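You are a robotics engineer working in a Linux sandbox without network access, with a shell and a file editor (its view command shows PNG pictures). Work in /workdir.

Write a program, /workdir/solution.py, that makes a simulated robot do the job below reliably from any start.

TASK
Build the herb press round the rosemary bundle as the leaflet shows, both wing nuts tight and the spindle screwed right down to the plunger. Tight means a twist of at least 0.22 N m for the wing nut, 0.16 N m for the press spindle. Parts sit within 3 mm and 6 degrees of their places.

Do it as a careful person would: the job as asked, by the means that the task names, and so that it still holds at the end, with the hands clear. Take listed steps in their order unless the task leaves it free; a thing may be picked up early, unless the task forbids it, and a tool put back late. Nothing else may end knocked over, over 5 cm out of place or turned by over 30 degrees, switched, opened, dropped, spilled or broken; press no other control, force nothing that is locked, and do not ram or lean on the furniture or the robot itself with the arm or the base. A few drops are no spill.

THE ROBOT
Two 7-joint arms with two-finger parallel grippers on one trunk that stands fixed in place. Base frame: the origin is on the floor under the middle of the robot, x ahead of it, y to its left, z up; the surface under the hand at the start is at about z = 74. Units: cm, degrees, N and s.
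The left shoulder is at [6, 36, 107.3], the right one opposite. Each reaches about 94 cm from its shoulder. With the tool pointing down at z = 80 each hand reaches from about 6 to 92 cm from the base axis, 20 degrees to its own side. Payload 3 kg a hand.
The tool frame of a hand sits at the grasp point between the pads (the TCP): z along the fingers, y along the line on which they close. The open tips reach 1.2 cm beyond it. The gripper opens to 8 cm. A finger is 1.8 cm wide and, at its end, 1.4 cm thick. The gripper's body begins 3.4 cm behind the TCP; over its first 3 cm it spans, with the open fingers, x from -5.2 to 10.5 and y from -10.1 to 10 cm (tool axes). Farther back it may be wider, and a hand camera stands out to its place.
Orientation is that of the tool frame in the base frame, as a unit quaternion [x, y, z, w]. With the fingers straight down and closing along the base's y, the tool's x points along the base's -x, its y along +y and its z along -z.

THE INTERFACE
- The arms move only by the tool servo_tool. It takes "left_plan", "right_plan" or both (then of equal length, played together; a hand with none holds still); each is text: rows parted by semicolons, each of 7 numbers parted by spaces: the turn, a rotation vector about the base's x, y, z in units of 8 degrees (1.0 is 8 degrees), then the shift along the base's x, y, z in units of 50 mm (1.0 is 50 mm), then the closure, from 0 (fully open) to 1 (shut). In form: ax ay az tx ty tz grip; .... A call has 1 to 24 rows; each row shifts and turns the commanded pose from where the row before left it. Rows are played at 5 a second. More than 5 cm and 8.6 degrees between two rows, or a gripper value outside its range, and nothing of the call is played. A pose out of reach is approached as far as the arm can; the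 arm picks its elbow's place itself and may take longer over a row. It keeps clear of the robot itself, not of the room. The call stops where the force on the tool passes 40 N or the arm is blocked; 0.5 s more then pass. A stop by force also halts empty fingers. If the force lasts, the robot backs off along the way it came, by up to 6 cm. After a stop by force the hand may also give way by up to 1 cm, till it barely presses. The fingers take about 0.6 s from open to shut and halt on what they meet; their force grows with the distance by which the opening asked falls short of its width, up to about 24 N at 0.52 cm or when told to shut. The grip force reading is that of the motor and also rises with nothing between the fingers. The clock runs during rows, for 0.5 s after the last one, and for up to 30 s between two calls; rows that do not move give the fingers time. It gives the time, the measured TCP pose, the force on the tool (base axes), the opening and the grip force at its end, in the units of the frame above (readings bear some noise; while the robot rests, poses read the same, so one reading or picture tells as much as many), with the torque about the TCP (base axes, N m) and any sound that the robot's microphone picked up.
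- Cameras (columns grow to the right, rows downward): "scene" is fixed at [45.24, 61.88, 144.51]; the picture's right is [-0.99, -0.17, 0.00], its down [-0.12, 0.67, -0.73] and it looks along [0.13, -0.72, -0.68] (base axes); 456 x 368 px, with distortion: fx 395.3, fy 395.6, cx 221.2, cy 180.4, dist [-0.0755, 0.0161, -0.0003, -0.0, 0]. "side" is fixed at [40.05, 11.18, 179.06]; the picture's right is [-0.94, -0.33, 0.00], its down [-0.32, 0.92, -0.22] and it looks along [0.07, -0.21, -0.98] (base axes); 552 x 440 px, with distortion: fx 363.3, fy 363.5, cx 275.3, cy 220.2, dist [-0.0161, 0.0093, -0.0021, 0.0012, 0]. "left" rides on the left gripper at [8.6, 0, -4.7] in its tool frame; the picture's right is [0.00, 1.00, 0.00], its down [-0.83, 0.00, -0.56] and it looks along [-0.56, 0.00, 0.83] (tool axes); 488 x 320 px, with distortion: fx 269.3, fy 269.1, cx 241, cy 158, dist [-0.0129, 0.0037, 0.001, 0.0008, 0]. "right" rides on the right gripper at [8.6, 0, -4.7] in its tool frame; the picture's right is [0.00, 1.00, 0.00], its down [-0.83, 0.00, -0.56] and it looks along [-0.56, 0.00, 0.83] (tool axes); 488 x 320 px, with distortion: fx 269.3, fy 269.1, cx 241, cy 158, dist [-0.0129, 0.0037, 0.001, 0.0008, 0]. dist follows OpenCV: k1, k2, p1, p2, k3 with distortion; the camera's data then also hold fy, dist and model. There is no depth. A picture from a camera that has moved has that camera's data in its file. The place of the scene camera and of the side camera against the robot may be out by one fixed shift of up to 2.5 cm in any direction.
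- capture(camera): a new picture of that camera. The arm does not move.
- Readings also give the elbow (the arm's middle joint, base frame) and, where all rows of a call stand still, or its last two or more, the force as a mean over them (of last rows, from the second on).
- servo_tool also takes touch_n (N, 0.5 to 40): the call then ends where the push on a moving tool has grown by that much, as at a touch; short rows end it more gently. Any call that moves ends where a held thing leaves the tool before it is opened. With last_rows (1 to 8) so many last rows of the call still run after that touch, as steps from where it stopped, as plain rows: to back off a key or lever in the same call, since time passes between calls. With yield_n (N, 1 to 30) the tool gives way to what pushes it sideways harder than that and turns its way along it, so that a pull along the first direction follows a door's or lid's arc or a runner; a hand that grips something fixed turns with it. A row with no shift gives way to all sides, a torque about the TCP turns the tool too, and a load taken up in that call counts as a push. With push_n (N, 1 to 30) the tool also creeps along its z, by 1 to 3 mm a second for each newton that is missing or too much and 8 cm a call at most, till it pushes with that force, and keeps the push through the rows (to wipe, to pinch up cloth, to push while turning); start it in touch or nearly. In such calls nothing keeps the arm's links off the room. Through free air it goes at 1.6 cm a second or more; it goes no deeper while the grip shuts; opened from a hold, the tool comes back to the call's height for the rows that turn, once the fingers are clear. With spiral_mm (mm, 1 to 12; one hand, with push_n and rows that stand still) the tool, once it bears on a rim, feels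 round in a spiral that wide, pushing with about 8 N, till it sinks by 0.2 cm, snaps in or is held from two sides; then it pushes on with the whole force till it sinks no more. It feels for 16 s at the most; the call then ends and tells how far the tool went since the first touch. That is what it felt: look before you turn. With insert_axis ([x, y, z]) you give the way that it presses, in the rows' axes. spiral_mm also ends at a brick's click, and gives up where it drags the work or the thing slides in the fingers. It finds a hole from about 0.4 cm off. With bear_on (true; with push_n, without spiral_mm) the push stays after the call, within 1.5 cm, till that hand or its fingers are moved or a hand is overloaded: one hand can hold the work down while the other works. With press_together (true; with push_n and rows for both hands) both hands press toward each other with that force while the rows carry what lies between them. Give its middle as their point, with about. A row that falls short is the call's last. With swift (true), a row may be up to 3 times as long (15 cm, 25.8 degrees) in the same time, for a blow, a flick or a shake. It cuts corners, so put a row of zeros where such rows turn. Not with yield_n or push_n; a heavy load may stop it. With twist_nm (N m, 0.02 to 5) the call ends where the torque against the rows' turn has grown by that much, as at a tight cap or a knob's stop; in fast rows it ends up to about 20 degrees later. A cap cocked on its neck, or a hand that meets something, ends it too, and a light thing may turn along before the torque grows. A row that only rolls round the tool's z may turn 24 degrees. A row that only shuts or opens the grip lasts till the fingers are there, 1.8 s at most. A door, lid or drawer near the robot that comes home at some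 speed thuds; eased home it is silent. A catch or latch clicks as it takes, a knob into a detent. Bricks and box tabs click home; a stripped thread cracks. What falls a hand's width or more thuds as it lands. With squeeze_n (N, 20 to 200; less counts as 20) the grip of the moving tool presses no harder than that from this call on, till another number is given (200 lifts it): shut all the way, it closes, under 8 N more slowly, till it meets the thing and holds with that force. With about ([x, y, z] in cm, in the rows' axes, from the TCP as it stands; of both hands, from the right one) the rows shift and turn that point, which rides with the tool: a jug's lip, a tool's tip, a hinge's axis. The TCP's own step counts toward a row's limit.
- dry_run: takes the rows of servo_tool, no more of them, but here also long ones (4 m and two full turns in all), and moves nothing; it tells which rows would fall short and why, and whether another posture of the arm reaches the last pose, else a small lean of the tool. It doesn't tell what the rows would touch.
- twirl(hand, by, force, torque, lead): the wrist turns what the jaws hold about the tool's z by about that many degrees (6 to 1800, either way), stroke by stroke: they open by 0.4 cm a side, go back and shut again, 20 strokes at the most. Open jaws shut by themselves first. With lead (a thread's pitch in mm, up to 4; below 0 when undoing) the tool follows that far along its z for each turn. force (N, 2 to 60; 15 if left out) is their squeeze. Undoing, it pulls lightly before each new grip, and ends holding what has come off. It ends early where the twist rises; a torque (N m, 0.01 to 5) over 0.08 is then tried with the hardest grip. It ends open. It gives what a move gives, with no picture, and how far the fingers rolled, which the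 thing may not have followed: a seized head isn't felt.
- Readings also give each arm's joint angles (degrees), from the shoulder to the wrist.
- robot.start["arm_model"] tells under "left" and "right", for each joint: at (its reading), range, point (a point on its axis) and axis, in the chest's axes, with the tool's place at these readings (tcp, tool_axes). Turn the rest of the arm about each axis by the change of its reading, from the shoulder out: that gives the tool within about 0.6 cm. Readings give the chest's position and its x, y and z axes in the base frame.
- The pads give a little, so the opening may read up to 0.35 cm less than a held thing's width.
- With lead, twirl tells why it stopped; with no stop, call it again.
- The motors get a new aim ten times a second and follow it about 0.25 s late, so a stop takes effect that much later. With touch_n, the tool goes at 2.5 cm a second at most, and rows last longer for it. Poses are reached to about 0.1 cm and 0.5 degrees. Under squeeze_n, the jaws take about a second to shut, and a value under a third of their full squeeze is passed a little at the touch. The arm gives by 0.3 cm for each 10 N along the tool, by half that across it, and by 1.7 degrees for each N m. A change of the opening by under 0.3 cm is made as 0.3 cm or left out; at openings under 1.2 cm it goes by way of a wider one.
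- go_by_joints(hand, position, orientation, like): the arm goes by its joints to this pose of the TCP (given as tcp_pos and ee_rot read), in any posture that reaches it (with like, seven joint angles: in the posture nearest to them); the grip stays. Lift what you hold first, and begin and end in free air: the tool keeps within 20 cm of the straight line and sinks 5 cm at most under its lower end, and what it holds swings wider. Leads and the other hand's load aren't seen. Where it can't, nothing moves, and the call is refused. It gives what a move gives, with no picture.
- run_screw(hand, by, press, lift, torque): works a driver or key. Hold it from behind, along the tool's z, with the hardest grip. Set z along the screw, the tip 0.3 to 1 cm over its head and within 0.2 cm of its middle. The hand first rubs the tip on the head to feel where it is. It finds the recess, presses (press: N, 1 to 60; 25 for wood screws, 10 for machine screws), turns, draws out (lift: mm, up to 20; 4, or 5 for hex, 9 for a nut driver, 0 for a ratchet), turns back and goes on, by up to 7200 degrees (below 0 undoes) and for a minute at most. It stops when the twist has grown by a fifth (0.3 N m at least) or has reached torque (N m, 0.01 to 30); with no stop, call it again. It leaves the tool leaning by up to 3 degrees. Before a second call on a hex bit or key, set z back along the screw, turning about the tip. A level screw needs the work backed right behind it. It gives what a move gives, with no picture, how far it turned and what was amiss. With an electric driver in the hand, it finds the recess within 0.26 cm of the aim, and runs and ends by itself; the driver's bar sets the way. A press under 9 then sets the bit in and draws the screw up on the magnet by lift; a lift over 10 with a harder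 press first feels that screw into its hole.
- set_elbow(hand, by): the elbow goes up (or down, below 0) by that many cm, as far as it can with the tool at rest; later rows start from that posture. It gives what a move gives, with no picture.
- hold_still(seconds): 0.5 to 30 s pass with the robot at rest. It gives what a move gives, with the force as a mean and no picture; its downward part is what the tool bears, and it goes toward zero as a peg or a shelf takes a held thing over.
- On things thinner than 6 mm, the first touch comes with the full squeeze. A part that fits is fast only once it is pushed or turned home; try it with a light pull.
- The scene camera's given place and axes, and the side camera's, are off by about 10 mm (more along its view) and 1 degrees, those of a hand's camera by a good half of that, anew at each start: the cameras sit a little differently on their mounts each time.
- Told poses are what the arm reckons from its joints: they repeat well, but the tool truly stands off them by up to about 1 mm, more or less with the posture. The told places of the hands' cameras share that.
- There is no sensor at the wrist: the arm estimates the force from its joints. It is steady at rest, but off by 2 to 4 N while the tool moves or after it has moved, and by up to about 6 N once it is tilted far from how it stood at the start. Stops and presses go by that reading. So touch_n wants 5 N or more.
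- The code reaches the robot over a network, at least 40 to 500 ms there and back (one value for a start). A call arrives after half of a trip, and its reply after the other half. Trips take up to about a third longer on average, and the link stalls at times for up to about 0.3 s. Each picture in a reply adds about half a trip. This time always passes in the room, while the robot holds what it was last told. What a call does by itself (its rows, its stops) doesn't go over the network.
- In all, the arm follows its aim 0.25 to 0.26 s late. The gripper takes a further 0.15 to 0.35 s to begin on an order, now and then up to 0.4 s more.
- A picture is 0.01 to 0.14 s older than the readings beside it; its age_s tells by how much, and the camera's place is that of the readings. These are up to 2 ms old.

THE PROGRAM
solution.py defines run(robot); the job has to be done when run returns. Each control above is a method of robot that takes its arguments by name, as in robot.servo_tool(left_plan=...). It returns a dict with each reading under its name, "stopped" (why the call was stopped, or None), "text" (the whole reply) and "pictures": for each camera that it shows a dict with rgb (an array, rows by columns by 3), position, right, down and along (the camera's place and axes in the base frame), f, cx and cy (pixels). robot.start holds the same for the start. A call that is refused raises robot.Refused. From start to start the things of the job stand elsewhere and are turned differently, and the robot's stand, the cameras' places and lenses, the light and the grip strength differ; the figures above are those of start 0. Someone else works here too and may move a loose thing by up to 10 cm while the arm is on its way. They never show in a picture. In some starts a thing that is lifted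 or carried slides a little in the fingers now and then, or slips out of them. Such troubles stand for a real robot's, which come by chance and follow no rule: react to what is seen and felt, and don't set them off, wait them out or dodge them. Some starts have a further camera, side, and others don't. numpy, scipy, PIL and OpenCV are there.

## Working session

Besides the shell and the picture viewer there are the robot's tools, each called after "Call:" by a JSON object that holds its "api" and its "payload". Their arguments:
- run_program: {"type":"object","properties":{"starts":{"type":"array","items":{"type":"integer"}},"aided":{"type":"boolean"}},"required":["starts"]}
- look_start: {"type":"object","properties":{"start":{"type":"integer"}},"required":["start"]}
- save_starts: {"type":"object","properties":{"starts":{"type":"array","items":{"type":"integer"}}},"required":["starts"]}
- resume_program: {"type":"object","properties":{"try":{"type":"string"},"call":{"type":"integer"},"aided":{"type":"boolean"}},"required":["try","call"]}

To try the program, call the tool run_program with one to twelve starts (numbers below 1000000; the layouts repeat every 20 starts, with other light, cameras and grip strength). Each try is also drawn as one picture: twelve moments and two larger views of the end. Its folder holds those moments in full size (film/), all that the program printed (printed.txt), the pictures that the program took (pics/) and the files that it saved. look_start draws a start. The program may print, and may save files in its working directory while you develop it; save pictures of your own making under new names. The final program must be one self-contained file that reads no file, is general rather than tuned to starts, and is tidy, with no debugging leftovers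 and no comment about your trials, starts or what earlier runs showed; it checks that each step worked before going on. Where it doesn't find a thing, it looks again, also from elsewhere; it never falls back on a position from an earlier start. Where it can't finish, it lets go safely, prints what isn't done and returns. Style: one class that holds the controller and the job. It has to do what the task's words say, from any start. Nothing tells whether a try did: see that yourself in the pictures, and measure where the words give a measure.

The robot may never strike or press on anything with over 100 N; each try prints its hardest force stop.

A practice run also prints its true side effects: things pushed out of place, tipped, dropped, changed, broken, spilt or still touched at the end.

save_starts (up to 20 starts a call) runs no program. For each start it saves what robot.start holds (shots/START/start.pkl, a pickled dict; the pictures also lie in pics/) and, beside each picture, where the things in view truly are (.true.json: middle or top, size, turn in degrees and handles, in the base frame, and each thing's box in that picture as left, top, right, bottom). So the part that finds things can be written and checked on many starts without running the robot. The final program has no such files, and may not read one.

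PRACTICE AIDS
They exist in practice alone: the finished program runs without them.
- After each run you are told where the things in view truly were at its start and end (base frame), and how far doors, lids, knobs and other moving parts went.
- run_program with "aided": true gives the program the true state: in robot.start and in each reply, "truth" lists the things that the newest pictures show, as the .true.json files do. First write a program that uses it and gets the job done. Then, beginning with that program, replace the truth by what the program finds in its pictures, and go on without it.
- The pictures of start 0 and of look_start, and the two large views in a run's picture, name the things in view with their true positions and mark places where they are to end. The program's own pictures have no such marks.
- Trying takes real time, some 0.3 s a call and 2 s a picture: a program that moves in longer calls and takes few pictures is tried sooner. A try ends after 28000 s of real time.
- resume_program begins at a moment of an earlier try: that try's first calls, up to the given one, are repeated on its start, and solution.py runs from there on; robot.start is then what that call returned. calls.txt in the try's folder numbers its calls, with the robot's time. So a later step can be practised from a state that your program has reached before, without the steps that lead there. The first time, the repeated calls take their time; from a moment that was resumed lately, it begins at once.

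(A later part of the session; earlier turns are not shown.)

```bash
cd /workdir && cat src/10_head.py src/20_shapes.py src/25_parts.py
```

```text
"""Builds the herb press round the rosemary bundle, in the order of its leaflet.

Lengths are in cm and angles in degrees. Poses are 4 x 4 matrices in the robot's base frame,
unless a name says that they are relative to the tool or to the press.
"""
from collections import Counter
from contextlib import suppress
from itertools import combinations, islice
from types import SimpleNamespace as Record

import cv2
import numpy as np
from scipy.optimize import least_squares
from scipy.spatial import cKDTree
from scipy.spatial.transform import Rotation

HANDS = ("left", "right")
X, Y, Z = np.eye(3)
inverse = np.linalg.inv


def changed(record, **changes):
    return Record(**{**vars(record), **changes})


def unit(v):
    v = np.asarray(v, float)
    return v / np.maximum(np.linalg.norm(v, axis=-1, keepdims=True), 1e-9)


def pose(at=(0, 0, 0), turn=(0, 0, 0)):
    """The pose at a point, turned by a rotation vector or a rotation matrix."""
    turn = np.asarray(turn, float)
    out = np.eye(4)
    out[:3, :3] = turn if turn.ndim == 2 else cv2.Rodrigues(np.radians(turn))[0]
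    out[:3, 3] = at
    return out


def frame(at, z, x):
    """The pose at a point with the given z axis and its x axis as near to x as can be."""
    z = unit(z)
    x = unit(x - z * np.dot(x, z))
    return pose(at, np.column_stack([x, np.cross(z, x), z]))


def apply(a, points):
    return np.asarray(points, float) @ a[:3, :3].T + a[:3, 3]


def shifted(a, by):
    return pose(a[:3, 3] + by, a[:3, :3])


def turned(a, turn, about):
    """The pose turned about a point by a rotation vector."""
    return pose(about, turn) @ pose(-np.asarray(about, float)) @ a


def turn_between(a, b):
    return Rotation.from_matrix(b[:3, :3] @ a[:3, :3].T).as_rotvec(degrees=True)


def heading(angle):
    angle = np.radians(angle)
    return np.stack([np.cos(angle), np.sin(angle), np.zeros_like(angle)], axis=-1)


def bearing(v):
    return np.degrees(np.arctan2(v[1], v[0]))


def angle_between(u, v):
    return np.degrees(np.arccos(np.clip(np.dot(unit(u), unit(v)), -1, 1)))


def wrap(angle, period=360.0):
    return (angle + period / 2) % period - period / 2


def hand_down(at, yaw=0.0):
    """The tool pointing down; at yaw 0 its camera is on the robot's side."""
    return frame(at, -Z, -heading(yaw))


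def leaning(tool):
    return angle_between(tool[:3, 2], -Z)


def swing_twist(tool):
    """Splits a tool's orientation into its lean from straight down and its yaw."""
    lean = unit(np.cross(-Z, tool[:3, 2])) * leaning(tool)
    return lean, bearing(-(pose(turn=-lean) @ tool)[:3, 0])


def loop_samples(corners, gap):
    """Evenly spread points along a closed polygon, with the direction of the polygon at each."""
    sides = np.roll(corners, -1, axis=0) - corners
    lengths = np.linalg.norm(sides, axis=1)
    ends = np.cumsum(lengths)
    count = max(int(ends[-1] / gap), 10)
    along = (np.arange(count) + 0.5) * ends[-1] / count
    k = np.searchsorted(ends, along)
    return corners[k] + sides[k] * (1 - (ends[k] - along) / lengths[k])[:, None], unit(sides[k])


def circle(radius, count=96, start=0.0):
    return radius * heading(start + np.arange(count) * 360.0 / count)[:, :2]


def rounded_box(half_x, half_y, radius):
    signs = np.repeat([[1, 1], [-1, 1], [-1, -1], [1, -1]], 6, axis=0)
    return circle(radius, 24, 7.5) + signs * [half_x - radius, half_y - radius]


def solid(colour, section, z0, z1, bore=0.0, place=None, gap=0.3):
    """A prism along z over a convex outline, or a cylinder where the section is a radius; it may be bored."""
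    place = np.eye(4) if place is None else place
    radius = section if np.isscalar(section) else 0.0
    outline = circle(radius) if radius else np.array(section, float)
    normals = unit((np.roll(outline, -1, axis=0) - outline) @ [[0, -1], [1, 0]])
    loops = [outline] + ([circle(bore)] if bore else [])
    edges = [loop_samples(np.column_stack([loop, np.full(len(loop), z)]), gap) for loop in loops for z in (z0, z1)]
    rim = loop_samples(np.column_stack([outline, np.zeros(len(outline))]), 2 * gap)[0]
    levels = np.linspace(z0, z1, 2 * int((z1 - z0) / gap / 2 + 1) + 1)[1::2]
    inner = rim.mean(axis=0) + bore * unit(rim)
    shares = np.linspace(0, 1, 2 * int(np.linalg.norm(rim - inner, axis=1).min() / gap / 2 + 1) + 1)[1::2]
    skin = [rim + Z * z for z in levels] + [inner + (rim - inner) * s + Z * z for s in shares for z in (z0, z1)]
    return Record(colour=colour, place=place, back=inverse(place), radius=radius, bore=bore, z0=z0, z1=z1, gap=gap,
                  outline=outline, normals=normals, offsets=(normals * outline).sum(axis=1), skin=apply(place, np.vstack(skin)),
                  points=apply(place, np.vstack([e[0] for e in edges])),
                  tangents=np.vstack([e[1] for e in edges]) @ place[:3, :3].T)


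def block(x0, x1, y0, y1, z0, z1):
    return solid("any", [(x0, y0), (x1, y0), (x1, y1), (x0, y1)], z0, z1, gap=1.0)


def cylinder_span(start, way, radius):
    a = np.maximum((way[:, :2] ** 2).sum(axis=1), 1e-12)
    b = (start[:, :2] * way[:, :2]).sum(axis=1)
    root = np.sqrt(np.maximum(b * b - a * ((start[:, :2] ** 2).sum(axis=1) - radius ** 2), 0))
    return (-b - root) / a, (-b + root) / a


def hidden(solids, points, eye, grow=-0.03):
    """Tells which points lie behind or inside the solids, seen from the eye."""
    out = np.zeros(len(points), bool)
    for s in solids:
        start = apply(s.back, points)
        way = apply(s.back, eye) - start
        way[np.abs(way) < 1e-9] = 1e-9
        low, high = (s.z0 - grow - start[:, 2]) / way[:, 2], (s.z1 + grow - start[:, 2]) / way[:, 2]
        enter, leave = np.maximum(np.minimum(low, high), 0), np.minimum(np.maximum(low, high), 1)
        if s.radius:
            near, far = cylinder_span(start, way, s.radius + grow)
        else:
            rate = way[:, :2] @ s.normals.T + 1e-12
            cross = (s.offsets + grow - start[:, :2] @ s.normals.T) / rate
            near, far = np.where(rate < 0, cross, -1).max(axis=1), np.where(rate > 0, cross, 2).min(axis=1)
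        enter, leave = np.maximum(enter, near), np.minimum(leave, far)
        inside = leave - enter
        if s.bore:
            near, far = cylinder_span(start, way, max(s.bore - grow, 0))
            inside -= np.maximum(np.minimum(leave, far) - np.maximum(enter, near), 0)
        out |= inside > 1e-4
    return out


def contour(solids, eye):
    """The edges and outlines of solids that the eye can see: points and their tangents."""
    points, tangents = [s.points for s in solids], [s.tangents for s in solids]
    for s in solids:
        if s.z1 - s.z0 > 2.5 * s.gap:
            levels = np.arange(s.z0 + s.gap / 2, s.z1, s.gap)
            facing = s.normals @ apply(s.back, eye)[:2] > s.offsets
            for foot in s.outline[facing != np.roll(facing, 1)]:
                points.append(apply(s.place, [*foot, 0] + np.outer(levels, Z)))
                tangents.append(np.tile(s.place[:3, 2], (len(levels), 1)))
    points, tangents = np.vstack(points), np.vstack(tangents)
    seen = ~hidden(solids, points, eye)
    return points[seen], tangents[seen]


def project(view, points):
    """Pixels and depths of points of the base frame."""
    local = (points - view.eye[:3, 3]) @ view.eye[:3, :3]
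    depth = local[..., 2]
    x, y = (np.clip(local[..., k] / np.maximum(depth, 1e-3), -1.6, 1.6) for k in (0, 1))
    k1, k2, p1, p2, k3 = view.dist
    r2 = x * x + y * y
    gain = 1 + r2 * (k1 + r2 * (k2 + r2 * k3))
    u = x * gain + 2 * p1 * x * y + p2 * (r2 + 2 * x * x)
    v = y * gain + 2 * p2 * x * y + p1 * (r2 + 2 * y * y)
    return np.stack([u, v], axis=-1) * view.focal + view.centre, depth


def sample(image, pixels):
    """The image's values at an array of pixels, which has two leading dimensions."""
    return cv2.remap(image, pixels.astype(np.float32), None, cv2.INTER_LINEAR, borderMode=cv2.BORDER_REPLICATE)


def wing(turn):
    outline = [(0.7, 0.12), (1.36, 0.39), (1.95, 1.35), (1.71, 2.18), (1.13, 2.1), (0.7, 1.0)]
    return solid("glinting", outline, -0.18, 0.18, place=pose(turn=Z * turn) @ pose(turn=X * 90), gap=0.15)


def knob(radius, z0, z1):
    outline = np.stack([circle(radius, 6, 30 + aside) for aside in (-4, 4)], axis=1).reshape(-1, 2)
    return solid("black", outline, z0, z1, gap=0.2)


def pair(colour, radius, z0, z1, gap):
    return [solid(colour, radius, z0, z1, place=pose(X * x), gap=gap) for x in (-ROD_SPREAD, ROD_SPREAD)]


TABLE = 74.0
BOARD = 0.8
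ROD_SPREAD = 7.8
SHAPES = {
    "base": [solid("teal", rounded_box(10, 6.4, 1.5), 0, 1.45, gap=0.5), solid("teal", 5.8, 1.45, 2.25, 5.17, gap=0.5),
             *pair("steel", 0.4, 1.45, 14.9, 0.4)],
    "pan": [solid("steel", 5.1, 0, 3.2, 4.8, gap=0.4), solid("steel", 4.8, 0, 0.4, gap=0.6), solid("steel", 0.4, 0.4, 1.4)],
    "disc": [solid("white", 3.0, 0, 2.1, 2.55), solid("white", 2.55, 0, 1.2, 0.43)],
    "tube": [solid("steel", 2.5, 0, 6, 2.23)],
    "bundle": [solid("green", 2.02, 0.5, 4.5), solid("green", 1.57, 0, 5)],
    "plunger": [solid("red", 2.12, 0, 0.78), solid("red", 0.88, 0.78, 3.4)],
    "sleeve": [solid("black", 0.93, 0, 11, 0.57)],
    "crossbar": [solid("brown", rounded_box(9.5, 1.6, 0.55), 0, 1.4, 0.6), solid("brass", 1.3, 1.4, 1.8, 0.72, gap=0.2),
                 *pair("black", 0.43, 1.35, 1.4, 0.2)],
    "nut": [solid("glinting", 0.84, 0, 1.2, 0.42, gap=0.15), wing(0), wing(180)],
    "spindle": [solid("glinting", 0.55, 0, 6.55, gap=0.2), knob(2.28, 6.55, 7.91), knob(1.98, 7.91, 8.2)],
    "left board": [solid("wood", rounded_box(13.5, 15.5, 0.05), 0, 0.8, gap=1.0)],
    "right board": [solid("wood", rounded_box(13.5, 15.5, 0.05), 0, 0.8, gap=1.0),
                    solid("wood", rounded_box(1.8, 1.8, 0.05), 0.8, 4.3, 0.6, pose([8, 3, 0]), gap=0.8),
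                    *[solid("wood", 0.35, 0.8, 3.0, place=pose([x, 7, 0]), gap=1.0) for x in (-9, -2)]],
}
COLOURS = {
    "teal": [(-0.39, -0.05, -0.7), (0.17, 0.17, 0.7)],
    "wood": [(0.2, 0.34, -0.4), (0.08, 0.13, 0.45)],
    "green": [(0.06, 0.33, -0.56), (0.07, 0.14, 0.5)],
    "red": [(0.9, 0.16, -0.9), (0.33, 0.3, 0.7)],
    "brown": [(0.3, 0.3, -1.15), (0.12, 0.2, 0.35)],
    "brass": [(0.23, 0.68, -0.74), (0.12, 0.18, 0.55)],
    "black": [(0.04, 0.05, -1.45), (0.14, 0.2, 0.5)],
    "steel": [(0.02, 0.04, -0.35), (0.1, 0.16, 0.8)],
    "white": [(0.0, 0.03, -0.1), (0.08, 0.13, 0.55)],
}
```

```bash
cd /workdir && sed -n 1,380p src/40_press.py
```

```text
class HerbPress:
    """Finds the parts with the hand cameras and builds the press with both arms."""

    def __init__(self, robot):
        self.robot, self.now = robot, robot.start
        self.aim = {hand: self.measured(hand) for hand in HANDS}
        self.closure = {hand: 0.0 for hand in HANDS}
        self.bias, self.mounts, self.white = {}, {}, {}
        self.parts, self.leaflet = [], np.zeros((0, 3))
        self.load, self.working = None, None
        self.setbacks, self.snags, self.undone = Counter(), [], list(ORDER)

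    # Moving

    def call(self, control, **arguments):
        reply = getattr(self.robot, control)(**arguments)
        self.now = {**self.now, **reply}
        return reply

    def measured(self, hand):
        return pose(self.now[f"{hand}_tcp_pos"], Rotation.from_quat(self.now[f"{hand}_ee_rot"]).as_matrix())

    def width(self, hand):
        return self.now[f"{hand}_gripper_width"]

    def snagged(self):
        """Tells whether the arm has met something in the last call."""
        return "leant on" in self.now["text"] or "was blocked" in self.now["text"]

    def play(self, paths, **options):
        """Leads each hand along its poses; tells whether all got to their ends."""
        paths = {hand: [self.aim[hand], *path] for hand, path in paths.items()}
        arrived = True
        for first in range(0, max(map(len, paths.values())) - 1, 24):
            plans = {f"{hand}_plan": plan_text(path[first:first + 25], self.closure[hand]) for hand, path in paths.items()}
            if self.call("servo_tool", **plans, **options)["stopped"] or self.snagged():
                self.snags += [path[-1] for path in paths.values() if self.snagged()]
                arrived = False
                break
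        for hand, path in paths.items():
            seen = self.measured(hand)
            arrived = arrived and np.linalg.norm(seen[:3, 3] - path[-1][:3, 3]) < 0.5
            arrived = arrived and np.linalg.norm(turn_between(seen, path[-1])) < 3
            self.aim[hand] = path[-1] if arrived else seen
        return arrived

    def move(self, hand, goal, step=4.5, **options):
        return self.play({hand: leg(hand, self.aim[hand], goal, step)}, **options)

    def back_off(self, hand, by=7.0, **options):
        start = self.aim[hand]
        near, far = (shifted(start, out * way_out(start)) for out in (min(by, 3), by))
        return self.play({hand: leg(hand, start, near, 1.0) + leg(hand, near, far, 2.5)}, **options)

    def set_jaws(self, hand, opening, **options):
        self.closure[hand] = 1 - opening / 8
        self.call("servo_tool", **{f"{hand}_plan": plan_text([self.aim[hand]] * 2, self.closure[hand])}, **options)

    def room(self, hand, tool, scene):
        """How far the hand at a pose, with its forearm and its load, stays from everything."""
        shapes = [(np.vstack([HAND_BOXES, finger_boxes(8 * (1 - self.closure[hand]))]), tool), (ARM_BOXES, wrist_pose(hand, tool))]
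        if self.load and self.load.hand == hand:
            shapes.append((self.load.part.boxes, tool @ self.load.held))
        return min(gaps(boxes, at, scene).min() for boxes, at in shapes)

    def lift_elbow(self, hand):
        """Brings an elbow that has swung aside back up, so that the forearm comes from above."""
        aside = np.cross(unit(outward(hand, self.aim[hand])), self.now[f"{hand}_elbow"] - SHOULDER[hand])[2]
        if abs(aside) > 10 and leaning(self.aim[hand]) < 30:
            with suppress(self.robot.Refused):
                self.call("set_elbow", hand=hand, by=15)

    def travel(self, hand, goal):
        """Goes up, across and down to a pose, no higher than it takes to clear everything.

        A flat pose is reached by way of an upright one, so that the wrist bends the way that keeps it high.
        """
        self.lift_elbow(hand)
        start, scene = self.aim[hand], self.scene()
        bends = leaning(goal) > 45 and angle_between(start[:3, 2], goal[:3, 2]) > 12
        lowest = max(start[2, 3], goal[2, 3], 88 * bends)
        for height in np.arange(lowest, max(lowest, 108) + 1, 2.0):
            stops = [shifted(tool, Z * (height - tool[2, 3])) for tool in (start, goal)]
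            if bends:
                stops.insert(1, hand_down(stops[0][:3, 3], np.mean([wrist_roll(hand, stop)[1] for stop in stops])))
            if all(self.room(hand, tool, scene) > 2.4 for tool in route(hand, stops, 2.5, 12)):
                break
        path = leg(hand, start, stops[0], 3) + route(hand, stops)
        if bends:
            if not self.play({hand: path}) or self.now[f"{hand}_joint angles"][5] < 10:
                self.snags.append(goal)
                return False
            path = []
        path += leg(hand, stops[-1], goal, 2.5)
        return self.play({hand: path}) or (not self.now["stopped"] and not self.snagged() and self.move(hand, goal))

    def take_turn(self, hand):
        """Lets one hand work while the other waits at its side of the table."""
        for other in HANDS:
            if other != hand and self.working in (other, None):
                self.travel(other, PARKED[other])
        self.working = hand

    def in_reach(self, hand, *tools):
        """Asks the robot whether the hand can go through the poses."""
        self.take_turn(hand)
        path = [self.aim[hand]]
        for tool in tools:
            path += leg(hand, path[-1], tool, 25, 50)
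        reply = self.robot.dry_run(**{f"{hand}_plan": plan_text(path[:25], self.closure[hand])})
        return "fall short" not in reply["text"]

    # Seeing

    def part(self, kind):
        return next(part for part in self.parts if part.kind == kind)

    def others(self, *parts):
        return [other for other in self.parts if all(other is not part for part in parts)]

    def floors(self):
        return [part for part in self.parts if part.kind in FLOORS]

    def scene(self, *left_out):
        """Points on all that a hand may not touch."""
        parts = self.others(*left_out, self.load and self.load.part)
        clouds = [apply(part.pose, part.cloud) for part in parts] + [self.leaflet]
        return Record(points=np.vstack(clouds), owners=np.repeat(np.arange(len(clouds)), [len(cloud) for cloud in clouds]),
                      floors=[part for part in parts if part.kind in FLOORS], snags=self.snags)

    def snap(self, hand):
        return make_view(self.call("capture", camera=hand)["pictures"][hand], hand, self.width(hand))

    def correct(self, view):
        view.tool = shifted(view.tool, -self.bias[view.hand])
        view.eye = view.tool @ self.mounts[view.hand]
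        describe(view, self.white[view.hand])
        return view

    def look(self, hand):
        """A picture from where the hand stands; the right board, which slides easily, is followed in it."""
        view = self.correct(self.snap(hand))
        self.aim[hand] = view.tool
        if self.load and self.load.hand == hand:
            self.load.part.pose = view.tool @ self.load.held
        board = self.part("right board")
        trial = changed(board)
        if fit_pose(trial, [view], (0.08, 0.08, 1e-3, 1e-3, 1e-3, 0.3), self.others(board)) > 0.35:
            board.pose = trial.pose
        return view

    def survey(self, take):
        """Pictures of the whole work area from many sides, by both hands at once."""
        self.closure, self.working = dict.fromkeys(HANDS, 0.0), None
        for hand in HANDS:
            self.move(hand, shifted(self.aim[hand], Z * max(100 - self.aim[hand][2, 3], 0)))
        stops = [{hand: hand_down([50, 30 * SIDE[hand], 106]) for hand in HANDS}]
        for numbers in zip(*SURVEY_ORDER.values()):
            stops.append({})
            for hand, (eye, target, right) in zip(HANDS, (SURVEY[k] for k in numbers)):
                mirror = np.array([1, SIDE[hand], 1])
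                stops[-1][hand] = camera_pose(eye * mirror, [*target, TABLE] * mirror, right)
        views = []
        for stop in stops:
            count = max(len(leg(hand, self.aim[hand], stop[hand])) for hand in HANDS)
            self.play({hand: leg(hand, self.aim[hand], stop[hand], count=count) for hand in HANDS})
            views += [take(hand) for hand in HANDS]
        return views

    def first_look(self):
        """Calibrates the hand cameras and finds all parts."""
        offsets = {hand: [] for hand in HANDS}

        def take(hand):
            view = self.snap(hand)
            offsets[hand].append(view.tool[:3, 3] - self.measured(hand)[:3, 3])
            return view

        views, clouds = self.survey(take), []
        for hand in HANDS:
            own = [view for view in views if view.hand == hand]
            self.bias[hand] = np.mean(offsets[hand], axis=0)
            self.mounts[hand], cloud = calibrate(own)
            self.white[hand] = table_white(own)
            clouds.append(cloud - self.bias[hand])
        views = [self.correct(view) for view in views]
        areas = {"base": ((46, -24), (88, 24)), "left board": ((44, 4), (86, 50)), "right board": ((44, -54), (86, -8))}
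        for kind, area in areas.items():
            self.parts.append(search(kind, views, area, self.parts, tries=3 if kind == "base" else 2)[0])
        self.part("right board").pose = right_way_round(self.part("right board"), views)
        fit_mounts(self.parts, views, self.mounts)
        self.leaflet = find_leaflet(np.vstack(clouds), centre(self.part("base"))[0] + 14)
        for board, kinds in (("left board", ("pan", "disc", "bundle", "plunger", "tube")),
                             ("right board", ("sleeve", "sleeve", "crossbar", "spindle", "nut", "nut"))):
            middle = centre(self.part(board))[:2]
            for kind in kinds:
                self.parts.append(search(kind, views, (middle - 18, middle + 18), self.parts)[0])
        fit_mounts([part for part in self.parts if part.score > 0.6], views, self.mounts)
        for part in self.parts:
            self.set_upright(part)
            part.score *= 0.6 if part.kind == "nut" else 1

    def set_upright(self, part, height=None):
        """Takes a part that stands nearly upright to stand quite so, at a height if that is known, and fits it anew."""
        height = TABLE if part.kind in FLOORS else height
        if angle_between(part.pose[:3, 2], Z) < 4.5:
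            foot = centre(part) - Z * part.middle[2]
            foot[2] = foot[2] if height is None else height
            part.pose = shifted(frame(foot, Z, part.pose[:3, 0]), -part.pose[:3, :2] @ part.middle[:2])
            slack = (0.3, 0.3, 0.3 if height is None else 1e-3, 1e-3, 1e-3, 3)
            fit_pose(part, part.views, slack, self.others(part), reaches=(1.5, 1, 1))

    def look_round(self, point, distance):
        """Pictures of a point from three sides."""
        hand = min(HANDS, key=lambda h: np.linalg.norm(point - SHOULDER[h]) - 12 * (h == self.working))
        self.take_turn(hand)
        self.closure[hand] = 0.0
        azimuth, scene, views = bearing(point - SHOULDER[hand]), self.scene(), []
        for side in (-60, 0, 60):
            options = []
            for further, rise, aside in grid((0, 0, 0), (2, 2, 2), 1).astype(int):
                slope, way = np.radians((52, 40, 64)[rise]), heading(azimuth + side + (0, -20, 20)[aside])
                tool = camera_pose(point + (distance + 6 * further) * (Z * np.sin(slope) - way * np.cos(slope)), point)
                options.append((pose_cost(hand, tool, 8, scene) + further + 0.2 * (rise + aside), tool))
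            cost, tool = min(options, key=lambda option: option[0])
            if np.isfinite(cost) and self.travel(hand, tool):
                views.append(self.look(hand))
        return views

    def look_closer(self, part, others):
        """A copy of the part at the pose that suits close pictures of its place best."""
        middle = centre(part)
        views = self.look_round(middle, 14 + 2.2 * part.radius)
        self.follow_press(views)
        points = self.scene(part).points
        top = points[np.linalg.norm(points[:, :2] - middle[:2], axis=1) < 2.5, 2].max(initial=ground(middle[None], self.floors())[0])
        span, step = (2.4, 0.6) if part.radius > 2.6 else (1.5, 0.5)
        spots = grid([*(middle[:2] - span), TABLE], [*(middle[:2] + span), min(top, middle[2] + 2) + 0.5], step)
        choices = [(turn, np.vstack([middle, spots - Z * ((part.cloud - part.middle) @ turn[2]).min()]))
                   for turn in [part.pose[:3, :3], *STANCES[part.kind].all]]
        return changed(best_fit(part, choices, views, others, count=4 if part.radius > 2.6 else 12), views=views)

    def find(self, part):
        """Finds a part whose place is in doubt: from close by, then in the surroundings, then on the whole table."""
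        others, middle = self.others(part), np.array([*centre(part)[:2], TABLE + 2])
        best = self.look_closer(part, others)
        for wide in (False, True, True):
            if best.score > FAIR:
                break
            views = self.survey(self.look) if wide else self.look_round(middle, 36)
            area = WORK_AREA if wide else (middle[:2] - 14, middle[:2] + 14)
            for guess in search(part.kind, views, area, others)[:4]:
                if best.score <= FAIR and guess.score > 0.3:
                    best = max(best, self.look_closer(guess, others), key=lambda trial: trial.score)
        if best.score <= LIKELY:
            raise RuntimeError(f"the {part.kind} can't be found")
        part.pose, part.views, part.score = best.pose, best.views, 1.0
        self.set_upright(part)

    def confirm(self, part, view):
        """Fits a part to a new view and its earlier ones; tells whether the new view shows it.

        One view can't tell height from distance, so a part that was put in its place keeps its height and its tilt.
        """
        free = bool(part.views) and not part.mate
        slack = (0.3, 0.3, 0.2, 3, 3, 5) if free else (0.15, 0.15, 1e-3, 1e-3, 1e-3, 5)
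        trial, others = changed(part, views=[view] + part.views[:3]), self.others(part)
        fit_pose(trial, trial.views, slack, others)
        if rate(changed(trial), [view], np.multiply(slack, 0.2), others, reaches=(1.5, 1)) < LIKELY:
            return False
        part.pose = trial.pose
        if free:
            part.views = trial.views
            self.set_upright(part)
        return True

    def follow_press(self, views, moved=False):
        """Follows the base, and with it all that is mounted, in new views."""
        members = [self.part("base")] + [part for part in self.parts if part.mate]
        press, others = joined(members), self.others(*members)
        if sum(len(visible_edges(view, press, others)[0]) for view in views) < 80:
            return
        if moved or fit_pose(press, views, (0.1, 0.1, 1e-3, 1e-3, 1e-3, 0.6), others) < 0.3:
            spots = centre(press) + grid((-10, -10, 0), (10, 10, 0), 0.5)
            choices = [(turn @ press.pose[:3, :3], spots) for turn in spun(3, 3, rolls=range(-24, 25, 3))]
            press = best_fit(press, choices, views, others, (1, 1, 1e-3, 1e-3, 1e-3, 5))
            if press.score < LIKELY:
                return
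        change = press.pose @ inverse(members[0].pose)
        for part in members:
            if np.linalg.norm(apply(change, centre(part)) - centre(part)) > 0.15:
                part.views = list(views)
            part.pose = change @ part.pose

    def measure_load(self, view):
        """Finds how the part sits in the fingers, where it may have slid or swung; tells whether it is seen there."""
        part, anyhow = self.load.part, self.load.part.kind in ("nut", "crossbar") and self.load.grip.low
        best = slid(part, view, [0] if anyhow else np.arange(-1, 2.6, 0.25))
        free = changed(best)
        free.score = fit_pose(free, [view], LOOSE[anyhow], (), view.tool) / FULL_SHARE
        trials = [free] if max(best.score, free.score) > SURE else [free, swung(part, view, anyhow)]
        for trial in trials:
            if best.score < 1 and trial.score > best.score + 0.15 + 0.12 * np.linalg.norm(centre(trial) - centre(best)):
                best = trial
        if best.score > LIKELY and np.linalg.norm(apply(best.pose, part.cloud) - apply(part.pose, part.cloud), axis=1).max() > 0.22:
            part.pose, self.load.held = best.pose, inverse(view.tool) @ best.pose
        return best.score > LIKELY

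    # Planning

    def pickups(self, part):
        """The ways to take a part, the best of each grip and hand first."""
        scene, floors, options = self.scene(), self.floors(), []
        for hand in HANDS:
            across = max(-SIDE[hand] * centre(part)[1] - 8, 0) / 4 + 0.3 * (hand != self.working)
            for grip in GRIPS[part.kind]:
                tools = [(yaw, grip_pose(part, grip, yaw, floors)) for yaw in grip.yaws]
                ways = [Record(hand=hand, grip=grip, yaw=yaw, tool=tool,
                               cost=grip.cost + across + pose_cost(hand, tool, grip.opening, scene)
                               + grip.low * leaning(tool) / 25 + self.setbacks[id(part), id(grip)])
                        for yaw, tool in tools]
                options += [way for way in ways if np.isfinite(way.cost)]
        return sorted(options, key=lambda way: way.cost)

    def placements(self, hand, held, opening, target, scene):
        """The ways to bring a part, so held, to a place, the best first."""
        options, turning = [], target.thread is NUT_THREAD
        for yaw in target.yaws:
            tool = goal_pose(target, yaw, target.drop) @ inverse(held)
            roll, unwound = wrist_roll(hand, tool)
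            if not turning or (roll > 40 and tool[2, 2] < -0.96):
                cost = pose_cost(hand, tool, target.opening or opening, scene)
                cost += abs(unwound - wrist_roll(hand, self.aim[hand])[1]) / 400
                if np.isfinite(cost) and stretch(hand, shifted(tool, Z * (target.entry + 1.5))) < REACH:
                    options.append(Record(cost=cost, yaw=yaw, tool=tool))
        return sorted(options, key=lambda way: way.cost)

    def plan(self, part, pickups, target):
        """The best pickup from which the part can go on to the place, or None."""
        scene, onward = self.scene(part), {}
        pickups = [way for way in pickups if not (target and way.grip.rough)]
        for way in pickups:
            key = (way.hand, id(way.grip))
            if key not in onward:
                held = inverse(way.tool) @ part.pose
                onward[key] = self.placements(way.hand, held, way.grip.opening, target, scene) if target else [Record(cost=0)]
        ways = [(way, onward[way.hand, id(way.grip)]) for way in pickups if onward[way.hand, id(way.grip)]]
        for way, ends in sorted(ways, key=lambda pair: pair[0].cost + pair[1][0].cost)[:10]:
            if self.in_reach(way.hand, shifted(way.tool, 7 * way_out(way.tool)), way.tool):
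                if not target or any(self.in_reach(way.hand, shifted(end.tool, 5 * Z), end.tool) for end in ends[:3]):
                    return way
        return None

    def stopovers(self, part):
        """Places where a part can be put to be taken anew: upright, or lying the right way for being raised."""
        stand, axis = self.part("right board"), part.pose[:3, 2]
        if part.kind == "spindle":
            return [place(stand, (8, 3, 3.0), entry=1.3)] + self.handy_spots(part, part.pose)
        if part.kind == "nut":
            corners = [place(stand, (x, y, 4.3), opening=5.0, snug=False) for x in (7.1, 8.9) for y in (2.1, 3.9)]
            return corners + (self.handy_spots(part, frame((0, 0, 0), axis * [1, 1, 0], part.pose[:3, 0])) if axis[2] < 0.7 else [])
        upright = frame((0, 0, 0), Z, part.pose[:3, 0 if abs(part.pose[2, 0]) < 0.7 else 1])
        return [] if part.kind == "sleeve" else self.clear_spots(part, upright)[:3]

    def handy_spots(self, part, like):
        """A few clear spots, with the yaws at which a lying part can well be taken from there to be raised."""
        grip, scene = RAISING_GRIPS.get(part.kind), self.scene(part)

        def handy(at):
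            tool = grip_pose(changed(part, pose=at), grip, 0, scene.floors)
            return abs(wrist_roll("right", tool)[0]) < 100 and pose_cost("right", tool, grip.opening, scene) < 1

        spots = self.clear_spots(part, like) if grip and like[2, 2] < 0.7 else []
        spots = (changed(spot, yaws=[yaw for yaw in spot.yaws if handy(goal_pose(spot, yaw))]) for spot in spots)
        return list(islice((spot for spot in spots if spot.yaws), 3))

    def clear_spots(self, part, like):
        """Places on the boards with room round the part, turned like a pose and then about the upright, the best first."""
```

```bash
cd /workdir && sed -n 380,800p src/40_press.py
```

```text
        """Places on the boards with room round the part, turned like a pose and then about the upright, the best first."""
        points, turn, yaws, spots = self.scene(part).points, like[:3, :3], range(0, 360, 15), []
        tall = cKDTree(points[points[:, 2] > TABLE + BOARD + 0.2, :2])
        outline = part.cloud[thinned(len(part.cloud), 60)]
        for board in (self.part("left board"), self.part("right board")):
            stance = pose(turn=board.pose[:3, :3].T) @ pose([*(-turn @ part.middle)[:2], -(part.cloud @ turn[2]).min()], turn)
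            spreads = np.array([apply(pose(turn=Z * yaw) @ stance, outline) for yaw in yaws])
            for at in grid((-10, -12, BOARD), (10, 12, BOARD), 2.5):
                room = tall.query(apply(board.pose, spreads + at)[..., :2], distance_upper_bound=5)[0].min(axis=1).clip(max=5)
                room *= (np.abs(spreads + at)[..., :2] < board.solids[0].outline.max(axis=0) - 0.3).all(axis=(1, 2))
                free = [yaw for yaw, gap in zip(yaws, room) if gap > 1.5]
                if free:
                    far = np.linalg.norm(apply(board.pose, at) - centre(part)) / 5
                    spots.append((far - room.max(), place(board, at, 0.3, 0.3, yaws=free, snug=False, stance=stance)))
        return [spot for _, spot in sorted(spots, key=lambda pair: pair[0])]

    # Handling

    def grasp(self, part, way):
        """Looks at a part once more, goes down round it and closes the fingers; tells whether they hold it."""
        hand, grip, expected = way.hand, way.grip, centre(part)
        self.take_turn(hand)
        self.closure[hand] = 1 - grip.opening / 8
        if not self.travel(hand, shifted(way.tool, 7 * way_out(way.tool))):
            return False
        if not self.confirm(part, self.look(hand)):
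            part.score = 0
            return False
        if np.linalg.norm(centre(part) - expected) > 0.5:
            return False
        tool = grip_pose(part, grip, way.yaw, self.floors())
        self.move(hand, shifted(tool, 4.5 * way_out(tool)))
        self.move(hand, tool, 0.5, touch_n=9)
        if np.linalg.norm(self.aim[hand][:3, 3] - tool[:3, 3]) < 0.35:
            self.set_jaws(hand, 0, squeeze_n=20 if part.kind == "bundle" else 200)
            if grip.widths[0] < self.width(hand) < grip.widths[1]:
                self.load = Record(part=part, hand=hand, grip=grip, held=inverse(tool) @ part.pose, taken=tool)
                return True
            self.set_jaws(hand, grip.opening)
        self.back_off(hand)
        self.setbacks[id(part), id(grip)] += 1
        part.score = 0
        return False

    def holding(self):
        """Tells whether the load is still in the fingers; if it isn't, its place is in doubt."""
        load = self.load
        if load and (self.width(load.hand) < load.grip.widths[0] or self.now[f"{load.hand}_finger_force"] < 6):
            load.part.pose, load.part.score, self.load = self.aim[load.hand] @ load.held, 0, None
        return self.load is not None

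    def release(self):
        """Opens the fingers where they are and draws back; the part's place is then in doubt."""
        load, self.load = self.load, None
        self.set_jaws(load.hand, load.grip.opening)
        load.part.pose, load.part.score = self.aim[load.hand] @ load.held, 0
        self.back_off(load.hand)

    def pick(self, part, way):
        """Takes a part and lifts it, unless it turns out to be fast; tells whether it is held."""
        if not self.grasp(part, way):
            return False
        self.back_off(way.hand, 6, touch_n=15)
        if self.holding() and self.now["stopped"]:
            self.move(way.hand, self.load.taken, 0.5, touch_n=20)
            self.release()
            self.setbacks[id(part), id(way.grip)] += 1
        if self.holding():
            self.measure_load(self.look(way.hand))
        return self.holding()

    def lower(self, hand, bottom, entry):
        """Goes straight down to just below a height or to a touch, slowly where one is expected."""
        start, heights = self.aim[hand], [self.aim[hand][2, 3]]
        while heights[-1] > bottom - 0.15:
            wary = min(abs(heights[-1] - entry), abs(heights[-1] - bottom)) < 0.8
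            heights.append(max(heights[-1] - (0.15 if wary else 0.45), bottom - 0.15))
        self.play({hand: [shifted(start, Z * (z - start[2, 3])) for z in heights[1:]]}, touch_n=6)
        self.aim[hand] = shifted(start, Z * (self.measured(hand)[2, 3] - start[2, 3]))

    def insert(self, hand, tool, target, taps):
        """Lowers the load into its place, tapping round for the opening where it meets a rim; tells whether it went in."""
        bottom, entry = tool[2, 3], tool[2, 3] - target.drop + target.entry
        enough = max(bottom + (0.25 if target.snug else 0.6), entry - 0.6)
        for aside in taps:
            self.move(hand, shifted(tool, aside + Z * (entry + 0.6 - bottom)), 0.4, touch_n=8)
            for _ in range(2):
                if self.holding() and not self.snagged() and self.aim[hand][2, 3] > bottom + 0.25:
                    self.lower(hand, bottom - (0.4 if target.thread else 0), entry)
            if not self.holding() or self.snagged() or not enough < self.aim[hand][2, 3] < entry + 0.4:
                break
        return self.holding() and self.aim[hand][2, 3] <= enough

    def feel_in(self, hand):
        """Presses the load down and circles with it till it sits in its hole."""
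        still = plan_text([self.aim[hand]] * 4, self.closure[hand])
        self.call("servo_tool", **{f"{hand}_plan": still}, push_n=8, spiral_mm=4, insert_axis=[0, 0, -1])
        self.aim[hand] = self.measured(hand)

    def put(self, target):
        """Brings the load to a place and lowers it there; tells whether it arrived. The fingers stay shut."""
        hand, part, hover = self.load.hand, self.load.part, Z * (target.entry - target.drop + 2.5)
        for attempt in range(4):
            ways = self.placements(hand, self.load.held, self.load.grip.opening, target, self.scene())
            way = next((way for way in ways[:6] if self.in_reach(hand, shifted(way.tool, hover), way.tool)), None)
            if not way:
                return False
            arrived = self.travel(hand, shifted(way.tool, hover))
            view = self.look(hand)
            if not self.holding() or not self.measure_load(view):
                return False
            self.follow_press([view])
            if attempt and target.mate.mate:
                self.confirm(target.mate, view)
            tool = goal_pose(target, way.yaw, target.drop) @ inverse(self.load.held)
            if arrived and np.linalg.norm(tool[:3, 3] - way.tool[:3, 3]) < 1.8 and np.linalg.norm(turn_between(tool, way.tool)) < 8:
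                self.move(hand, shifted(tool, hover), 0.6)
                if self.insert(hand, tool, target, TAPS[:5 if attempt and target.snug else 1]):
                    part.pose, part.views = goal_pose(target, way.yaw), []
                    if target.thread is SPINDLE_THREAD:
                        self.feel_in(hand)
                    return True
                if not self.holding():
                    return False
                self.move(hand, shifted(self.aim[hand], Z * max(tool[2, 3] + hover[2] - self.aim[hand][2, 3], 1)), 1.0)
        return False

    def let_go(self, target):
        """Opens the fingers, draws back and looks whether the part has stayed."""
        hand, part = self.load.hand, self.load.part
        self.set_jaws(hand, target.opening or self.load.grip.opening)
        self.load = None
        self.back_off(hand)
        self.closure[hand] = 0.0
        self.set_jaws(hand, 8)
        view = self.look(hand)
        self.follow_press([view])
        part.score = float(self.confirm(part, view) and (not target.snug or self.is_at(part, target)))

    def set_down(self):
        """Puts the load on a clear spot: at a stopover if that can be done, else turned as it hangs, else by touch alone."""
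        hand, part = self.load.hand, self.load.part
        part.pose = shifted(self.load.taken, (self.aim[hand] - self.load.taken)[:3, 3]) @ self.load.held
        spots = self.handy_spots(part, part.pose) + self.clear_spots(part, part.pose)[:3]
        for target in ([] if self.load.grip.rough else self.stopovers(part)) + spots:
            if self.holding() and self.put(target):
                self.let_go(target)
        if self.holding():
            spot = goal_pose(spots[0])[:3, 3] if spots else centre(self.part(f"{hand} board"))
            self.travel(hand, hand_down(spot + Z * (2 * part.radius + 2), swing_twist(self.aim[hand])[1]))
            self.lower(hand, spot[2] + 1.4, spot[2] + 2.5)
            self.release()

    def is_at(self, part, target):
        """Tells whether a part sits in its place; one on a thread may still lean, or may have gone down some way."""
        goal = goal_pose(target)
        aside, above = np.linalg.norm((centre(part) - apply(goal, part.middle))[:2]), (part.pose - goal)[2, 3]
        lean = angle_between(part.pose[:3, 2], Z)
        if target.thread:
            return aside < 0.6 and lean < 15 and -0.4 - target.thread.depth < above < 0.5
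        askew = min(abs(wrap(bearing(part.pose[:, 0]) - bearing(goal[:, 0]) - yaw)) for yaw in target.yaws)
        return aside < 0.3 and lean < 5 and -0.4 < above < 0.3 and askew < 8

    def carry(self, part, target):
        """Takes a part to its place, or to a stopover where it can't go there at once."""
        pickups = self.pickups(part)
        for goal in [target, *self.stopovers(part), None]:
            way = self.plan(part, pickups, goal)
            if way:
                break
        else:
            part.score = 0
            self.setbacks[id(part)] += 1
            if self.setbacks[id(part)] > 2:
                raise RuntimeError(f"no hand can get at the {part.kind}")
            return
        if not self.pick(part, way):
            return
        if goal and self.put(goal):
            if goal.thread is not NUT_THREAD:
                self.let_go(goal)
        elif self.holding():
            self.set_down()

    def install(self, part, target):
        """Works on a part until it sits in its place, and is seated and tight if it has a thread."""
        tight, depth = not target.thread, target.thread.depth if target.thread else 0
        for _ in range(14):
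            if part.score < SURE:
                self.find(part)
            goal = goal_pose(target, above=-depth)
            if not self.is_at(part, target):
                self.carry(part, target)
            elif not tight or (part.pose - goal)[2, 3] > 0.3:
                tight = self.screw_down(part, target)
            else:
                part.mate = target.mate
                self.set_upright(part, goal[2, 3])
                off = (goal - part.pose)[:3, 3] * [1, 1, 0]
                part.pose = shifted(part.pose, unit(off) * min(np.linalg.norm(off), 0.12))
                return
        raise RuntimeError(f"the {part.kind} won't go into its place")

    def stroke(self, thread, angle, step, **options):
        """Turns the load clockwise by an angle, or to where the wrist's range ends; tells whether nothing stopped it."""
        hand, part = self.load.hand, self.load.part
        start, axis = self.aim[hand], part.pose[:3, 3]
        angle = np.clip(wrist_roll(hand, start)[0] + ROLL - 5, 0, angle)
        angles = np.linspace(0, angle, int(angle / step) + 2)[1:]
        self.play({hand: [shifted(turned(start, -Z * a, axis), -Z * 1.3 * thread.pitch * a / 360) for a in angles]}, **options)
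        angle = wrist_roll(hand, start)[0] - wrist_roll(hand, self.aim[hand])[0]
        part.pose = shifted(part.pose, -Z * thread.pitch * angle / 360)
        return not self.now["stopped"]

    def wrench(self, hand):
        """The force on a hand, and the torque about the upright."""
        return np.array([*self.now[f"{hand}_ft_force"], self.now[f"{hand}_moment"][2]])

    def screw_down(self, part, target):
        """Screws a part down, stroke by stroke; tells whether it has borne well over the twist asked."""
        thread, seated, tight = target.thread, goal_pose(target)[2, 3] - target.thread.depth, False
        if not self.load:
            way = self.plan(part, [way for way in self.pickups(part) if way.grip.lean == 0], None)
            if not way or not self.grasp(part, way):
                return False
        hand, height = self.load.hand, self.load.grip.tool[2, 3]
        self.move(hand, hand_down(part.pose[:3, 3] + Z * height, swing_twist(self.aim[hand])[1]), 0.3)
        idle = self.wrench(hand)
        for count in range(int(3 * thread.depth / thread.pitch) + 8):
            fast = count > 0 and part.pose[2, 3] - seated > 0.7 * thread.pitch + 0.1 + 0.1 * thread.depth
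            if not self.stroke(thread, 360, 20 if fast else 8, twist_nm=0.55 if fast else thread.torque + 0.2):
                for _ in range(9):
                    self.stroke(thread, 3.5, 8)
                    if (self.wrench(hand) - idle)[3] > thread.torque + 0.25:
                        break
            if not self.holding():
                break
            strained = self.wrench(hand)
            self.set_jaws(hand, thread.opening)
            strain = strained - self.wrench(hand)
            tight = strain[3] > thread.torque + 0.12
            if tight:
                break
            part.pose = shifted(part.pose, [*np.clip(0.012 * strain[:2], -0.15, 0.15), max(seated - part.pose[2, 3], 0)])
            roll, yaw = wrist_roll(hand, self.aim[hand])
            back = 0 if roll > 45 - ROLL else (ROLL - roll) // thread.flats * thread.flats
            level = hand_down(part.pose[:3, 3] + Z * height, yaw)
            self.play({hand: [level] + [turned(level, Z * a, level[:3, 3]) for a in np.linspace(0, back, int(back / 23) + 2)[1:]]})
            idle = self.wrench(hand)
            self.set_jaws(hand, 0)
        self.set_jaws(hand, thread.opening)
        self.load, part.score = None, 0
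        self.back_off(hand)
        return tight

    def wanted_shift(self):
        """The best free slide of the base: the left hand has to reach its middle, the right one both rods and the last parts."""
        base = self.part("base")
        spots = [("left", base.pose[:3, 3])] + [("right", apply(base.pose, X * x)) for x in (-ROD_SPREAD, ROD_SPREAD)]
        scene, outline = self.scene(base), apply(base.pose, base.solids[0].points)
        front = min(apply(board.pose, board.cloud)[:, 0].min() for board in self.others(base) if board.kind in FLOORS) - 3
        bar = apply(base.pose, np.outer(np.linspace(-9, 9, 7), X))
        late = np.array([centre(part) for part in self.parts if part.kind in ("nut", "spindle", "crossbar")])

        def drawback(shift):
            excess = max(np.linalg.norm((spot + shift - SHOULDER[hand])[:2]) for hand, spot in spots) - 77
            crowding = 14 - np.linalg.norm(late[:, None] - bar - shift, axis=2).min()
            return 4 * max(excess, 0) + 1.5 * max(crowding, 0) + np.linalg.norm(shift)

        nearest = gaps(base.boxes[:1], base.pose, scene)[:-1]
        for shift in sorted(grid((-20, -10, 0), (0, 10, 0), 1), key=drawback):
            path = [shifted(base.pose, shift * share) for share in np.linspace(0, 1, 6)[1:]]
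            if outline[:, 0].min() + shift[0] > front or shift[0] == 0:
                if all((gaps(base.boxes[:1], at, scene)[:-1] >= np.minimum(nearest - 0.01, 1.0)).all() for at in path):
                    return shift
        return np.zeros(3)

    def bring_base_near(self):
        """Slides the base, pinched by its ring, to where both hands can work on it."""
        base = self.part("base")
        for _ in range(4):
            if base.score < LIKELY:
                self.find(base)
            shift, scene = self.wanted_shift(), self.scene(base)
            if np.linalg.norm(shift) < 1.5:
                return
            shift = shift + unit(shift)
            ways = [way for way in self.pickups(base)
                    if all(np.isfinite(pose_cost(way.hand, shifted(way.tool, shift * share), 2, scene)) for share in (0.33, 0.66, 1))]
            way = self.plan(base, ways, None)
            if way and self.grasp(base, way):
                hand, start = way.hand, self.aim[way.hand]
                self.play({hand: [shifted(start, Z * 0.1)] + leg(hand, shifted(start, Z * 0.1), shifted(start, shift + Z * 0.1), 0.8)})
                base.pose, self.load = shifted(base.pose, (self.aim[hand] - start)[:3, 3] * [1, 1, 0]), None
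                self.set_jaws(hand, 2)
                self.back_off(hand)
                self.follow_press(self.look_round(base.pose[:3, 3] + 4 * Z, 30), moved=True)

    # The job

    def places(self):
        """Where the parts go, in the leaflet's order."""
        base, part, rods = self.part("base"), self.part, (-ROD_SPREAD, ROD_SPREAD)
        return [place(base, (0, 0, 1.6), entry=0.5),
                place(part("pan"), (0, 0, 0.4), entry=1.1, drop=0.3, opening=6.5),
                place(part("disc"), (0, 0, 1.2), entry=0.9, opening=6.6),
                place(part("tube"), (0, 0, 0), entry=6, drop=3.7),
                place(part("tube"), (0, 0, 5), entry=1, drop=0.1),
                *[place(base, (x, 0, 1.6), entry=13.4, drop=1.8) for x in rods],
                place(base, (0, 0, 12.6), entry=2.4, yaws=BOTH_WAYS),
                *[place(base, (x, 0, 14.8), entry=0.2, thread=NUT_THREAD) for x in rods],
                place(part("crossbar"), (0, 0, 1.6), entry=0.2, thread=SPINDLE_THREAD)]

    def build(self):
        self.first_look()
        self.bring_base_near()
        for kind, target in zip(ORDER, self.places()):
            loose = [part for part in self.parts if part.kind == kind and not part.mate]
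            self.install(max(loose, key=lambda part: part.score + 0.2 * part.pose[2, 2]), target)
            self.undone.pop(0)

    def finish(self):
        """Puts any load down and takes both hands away."""
        if self.holding():
            self.set_down()
        for hand in HANDS:
            self.travel(hand, PARKED[hand])


def run(robot):
    press = HerbPress(robot)
    for stage in (press.build, press.finish):
        try:
            stage()
        except Exception as trouble:
            print(f"Stopped: {trouble}.")
    if press.undone:
        print(f"Not fitted: {', '.join(press.undone)}.")
    else:
        print("The press is built, with both wing nuts and the spindle tight.")
```

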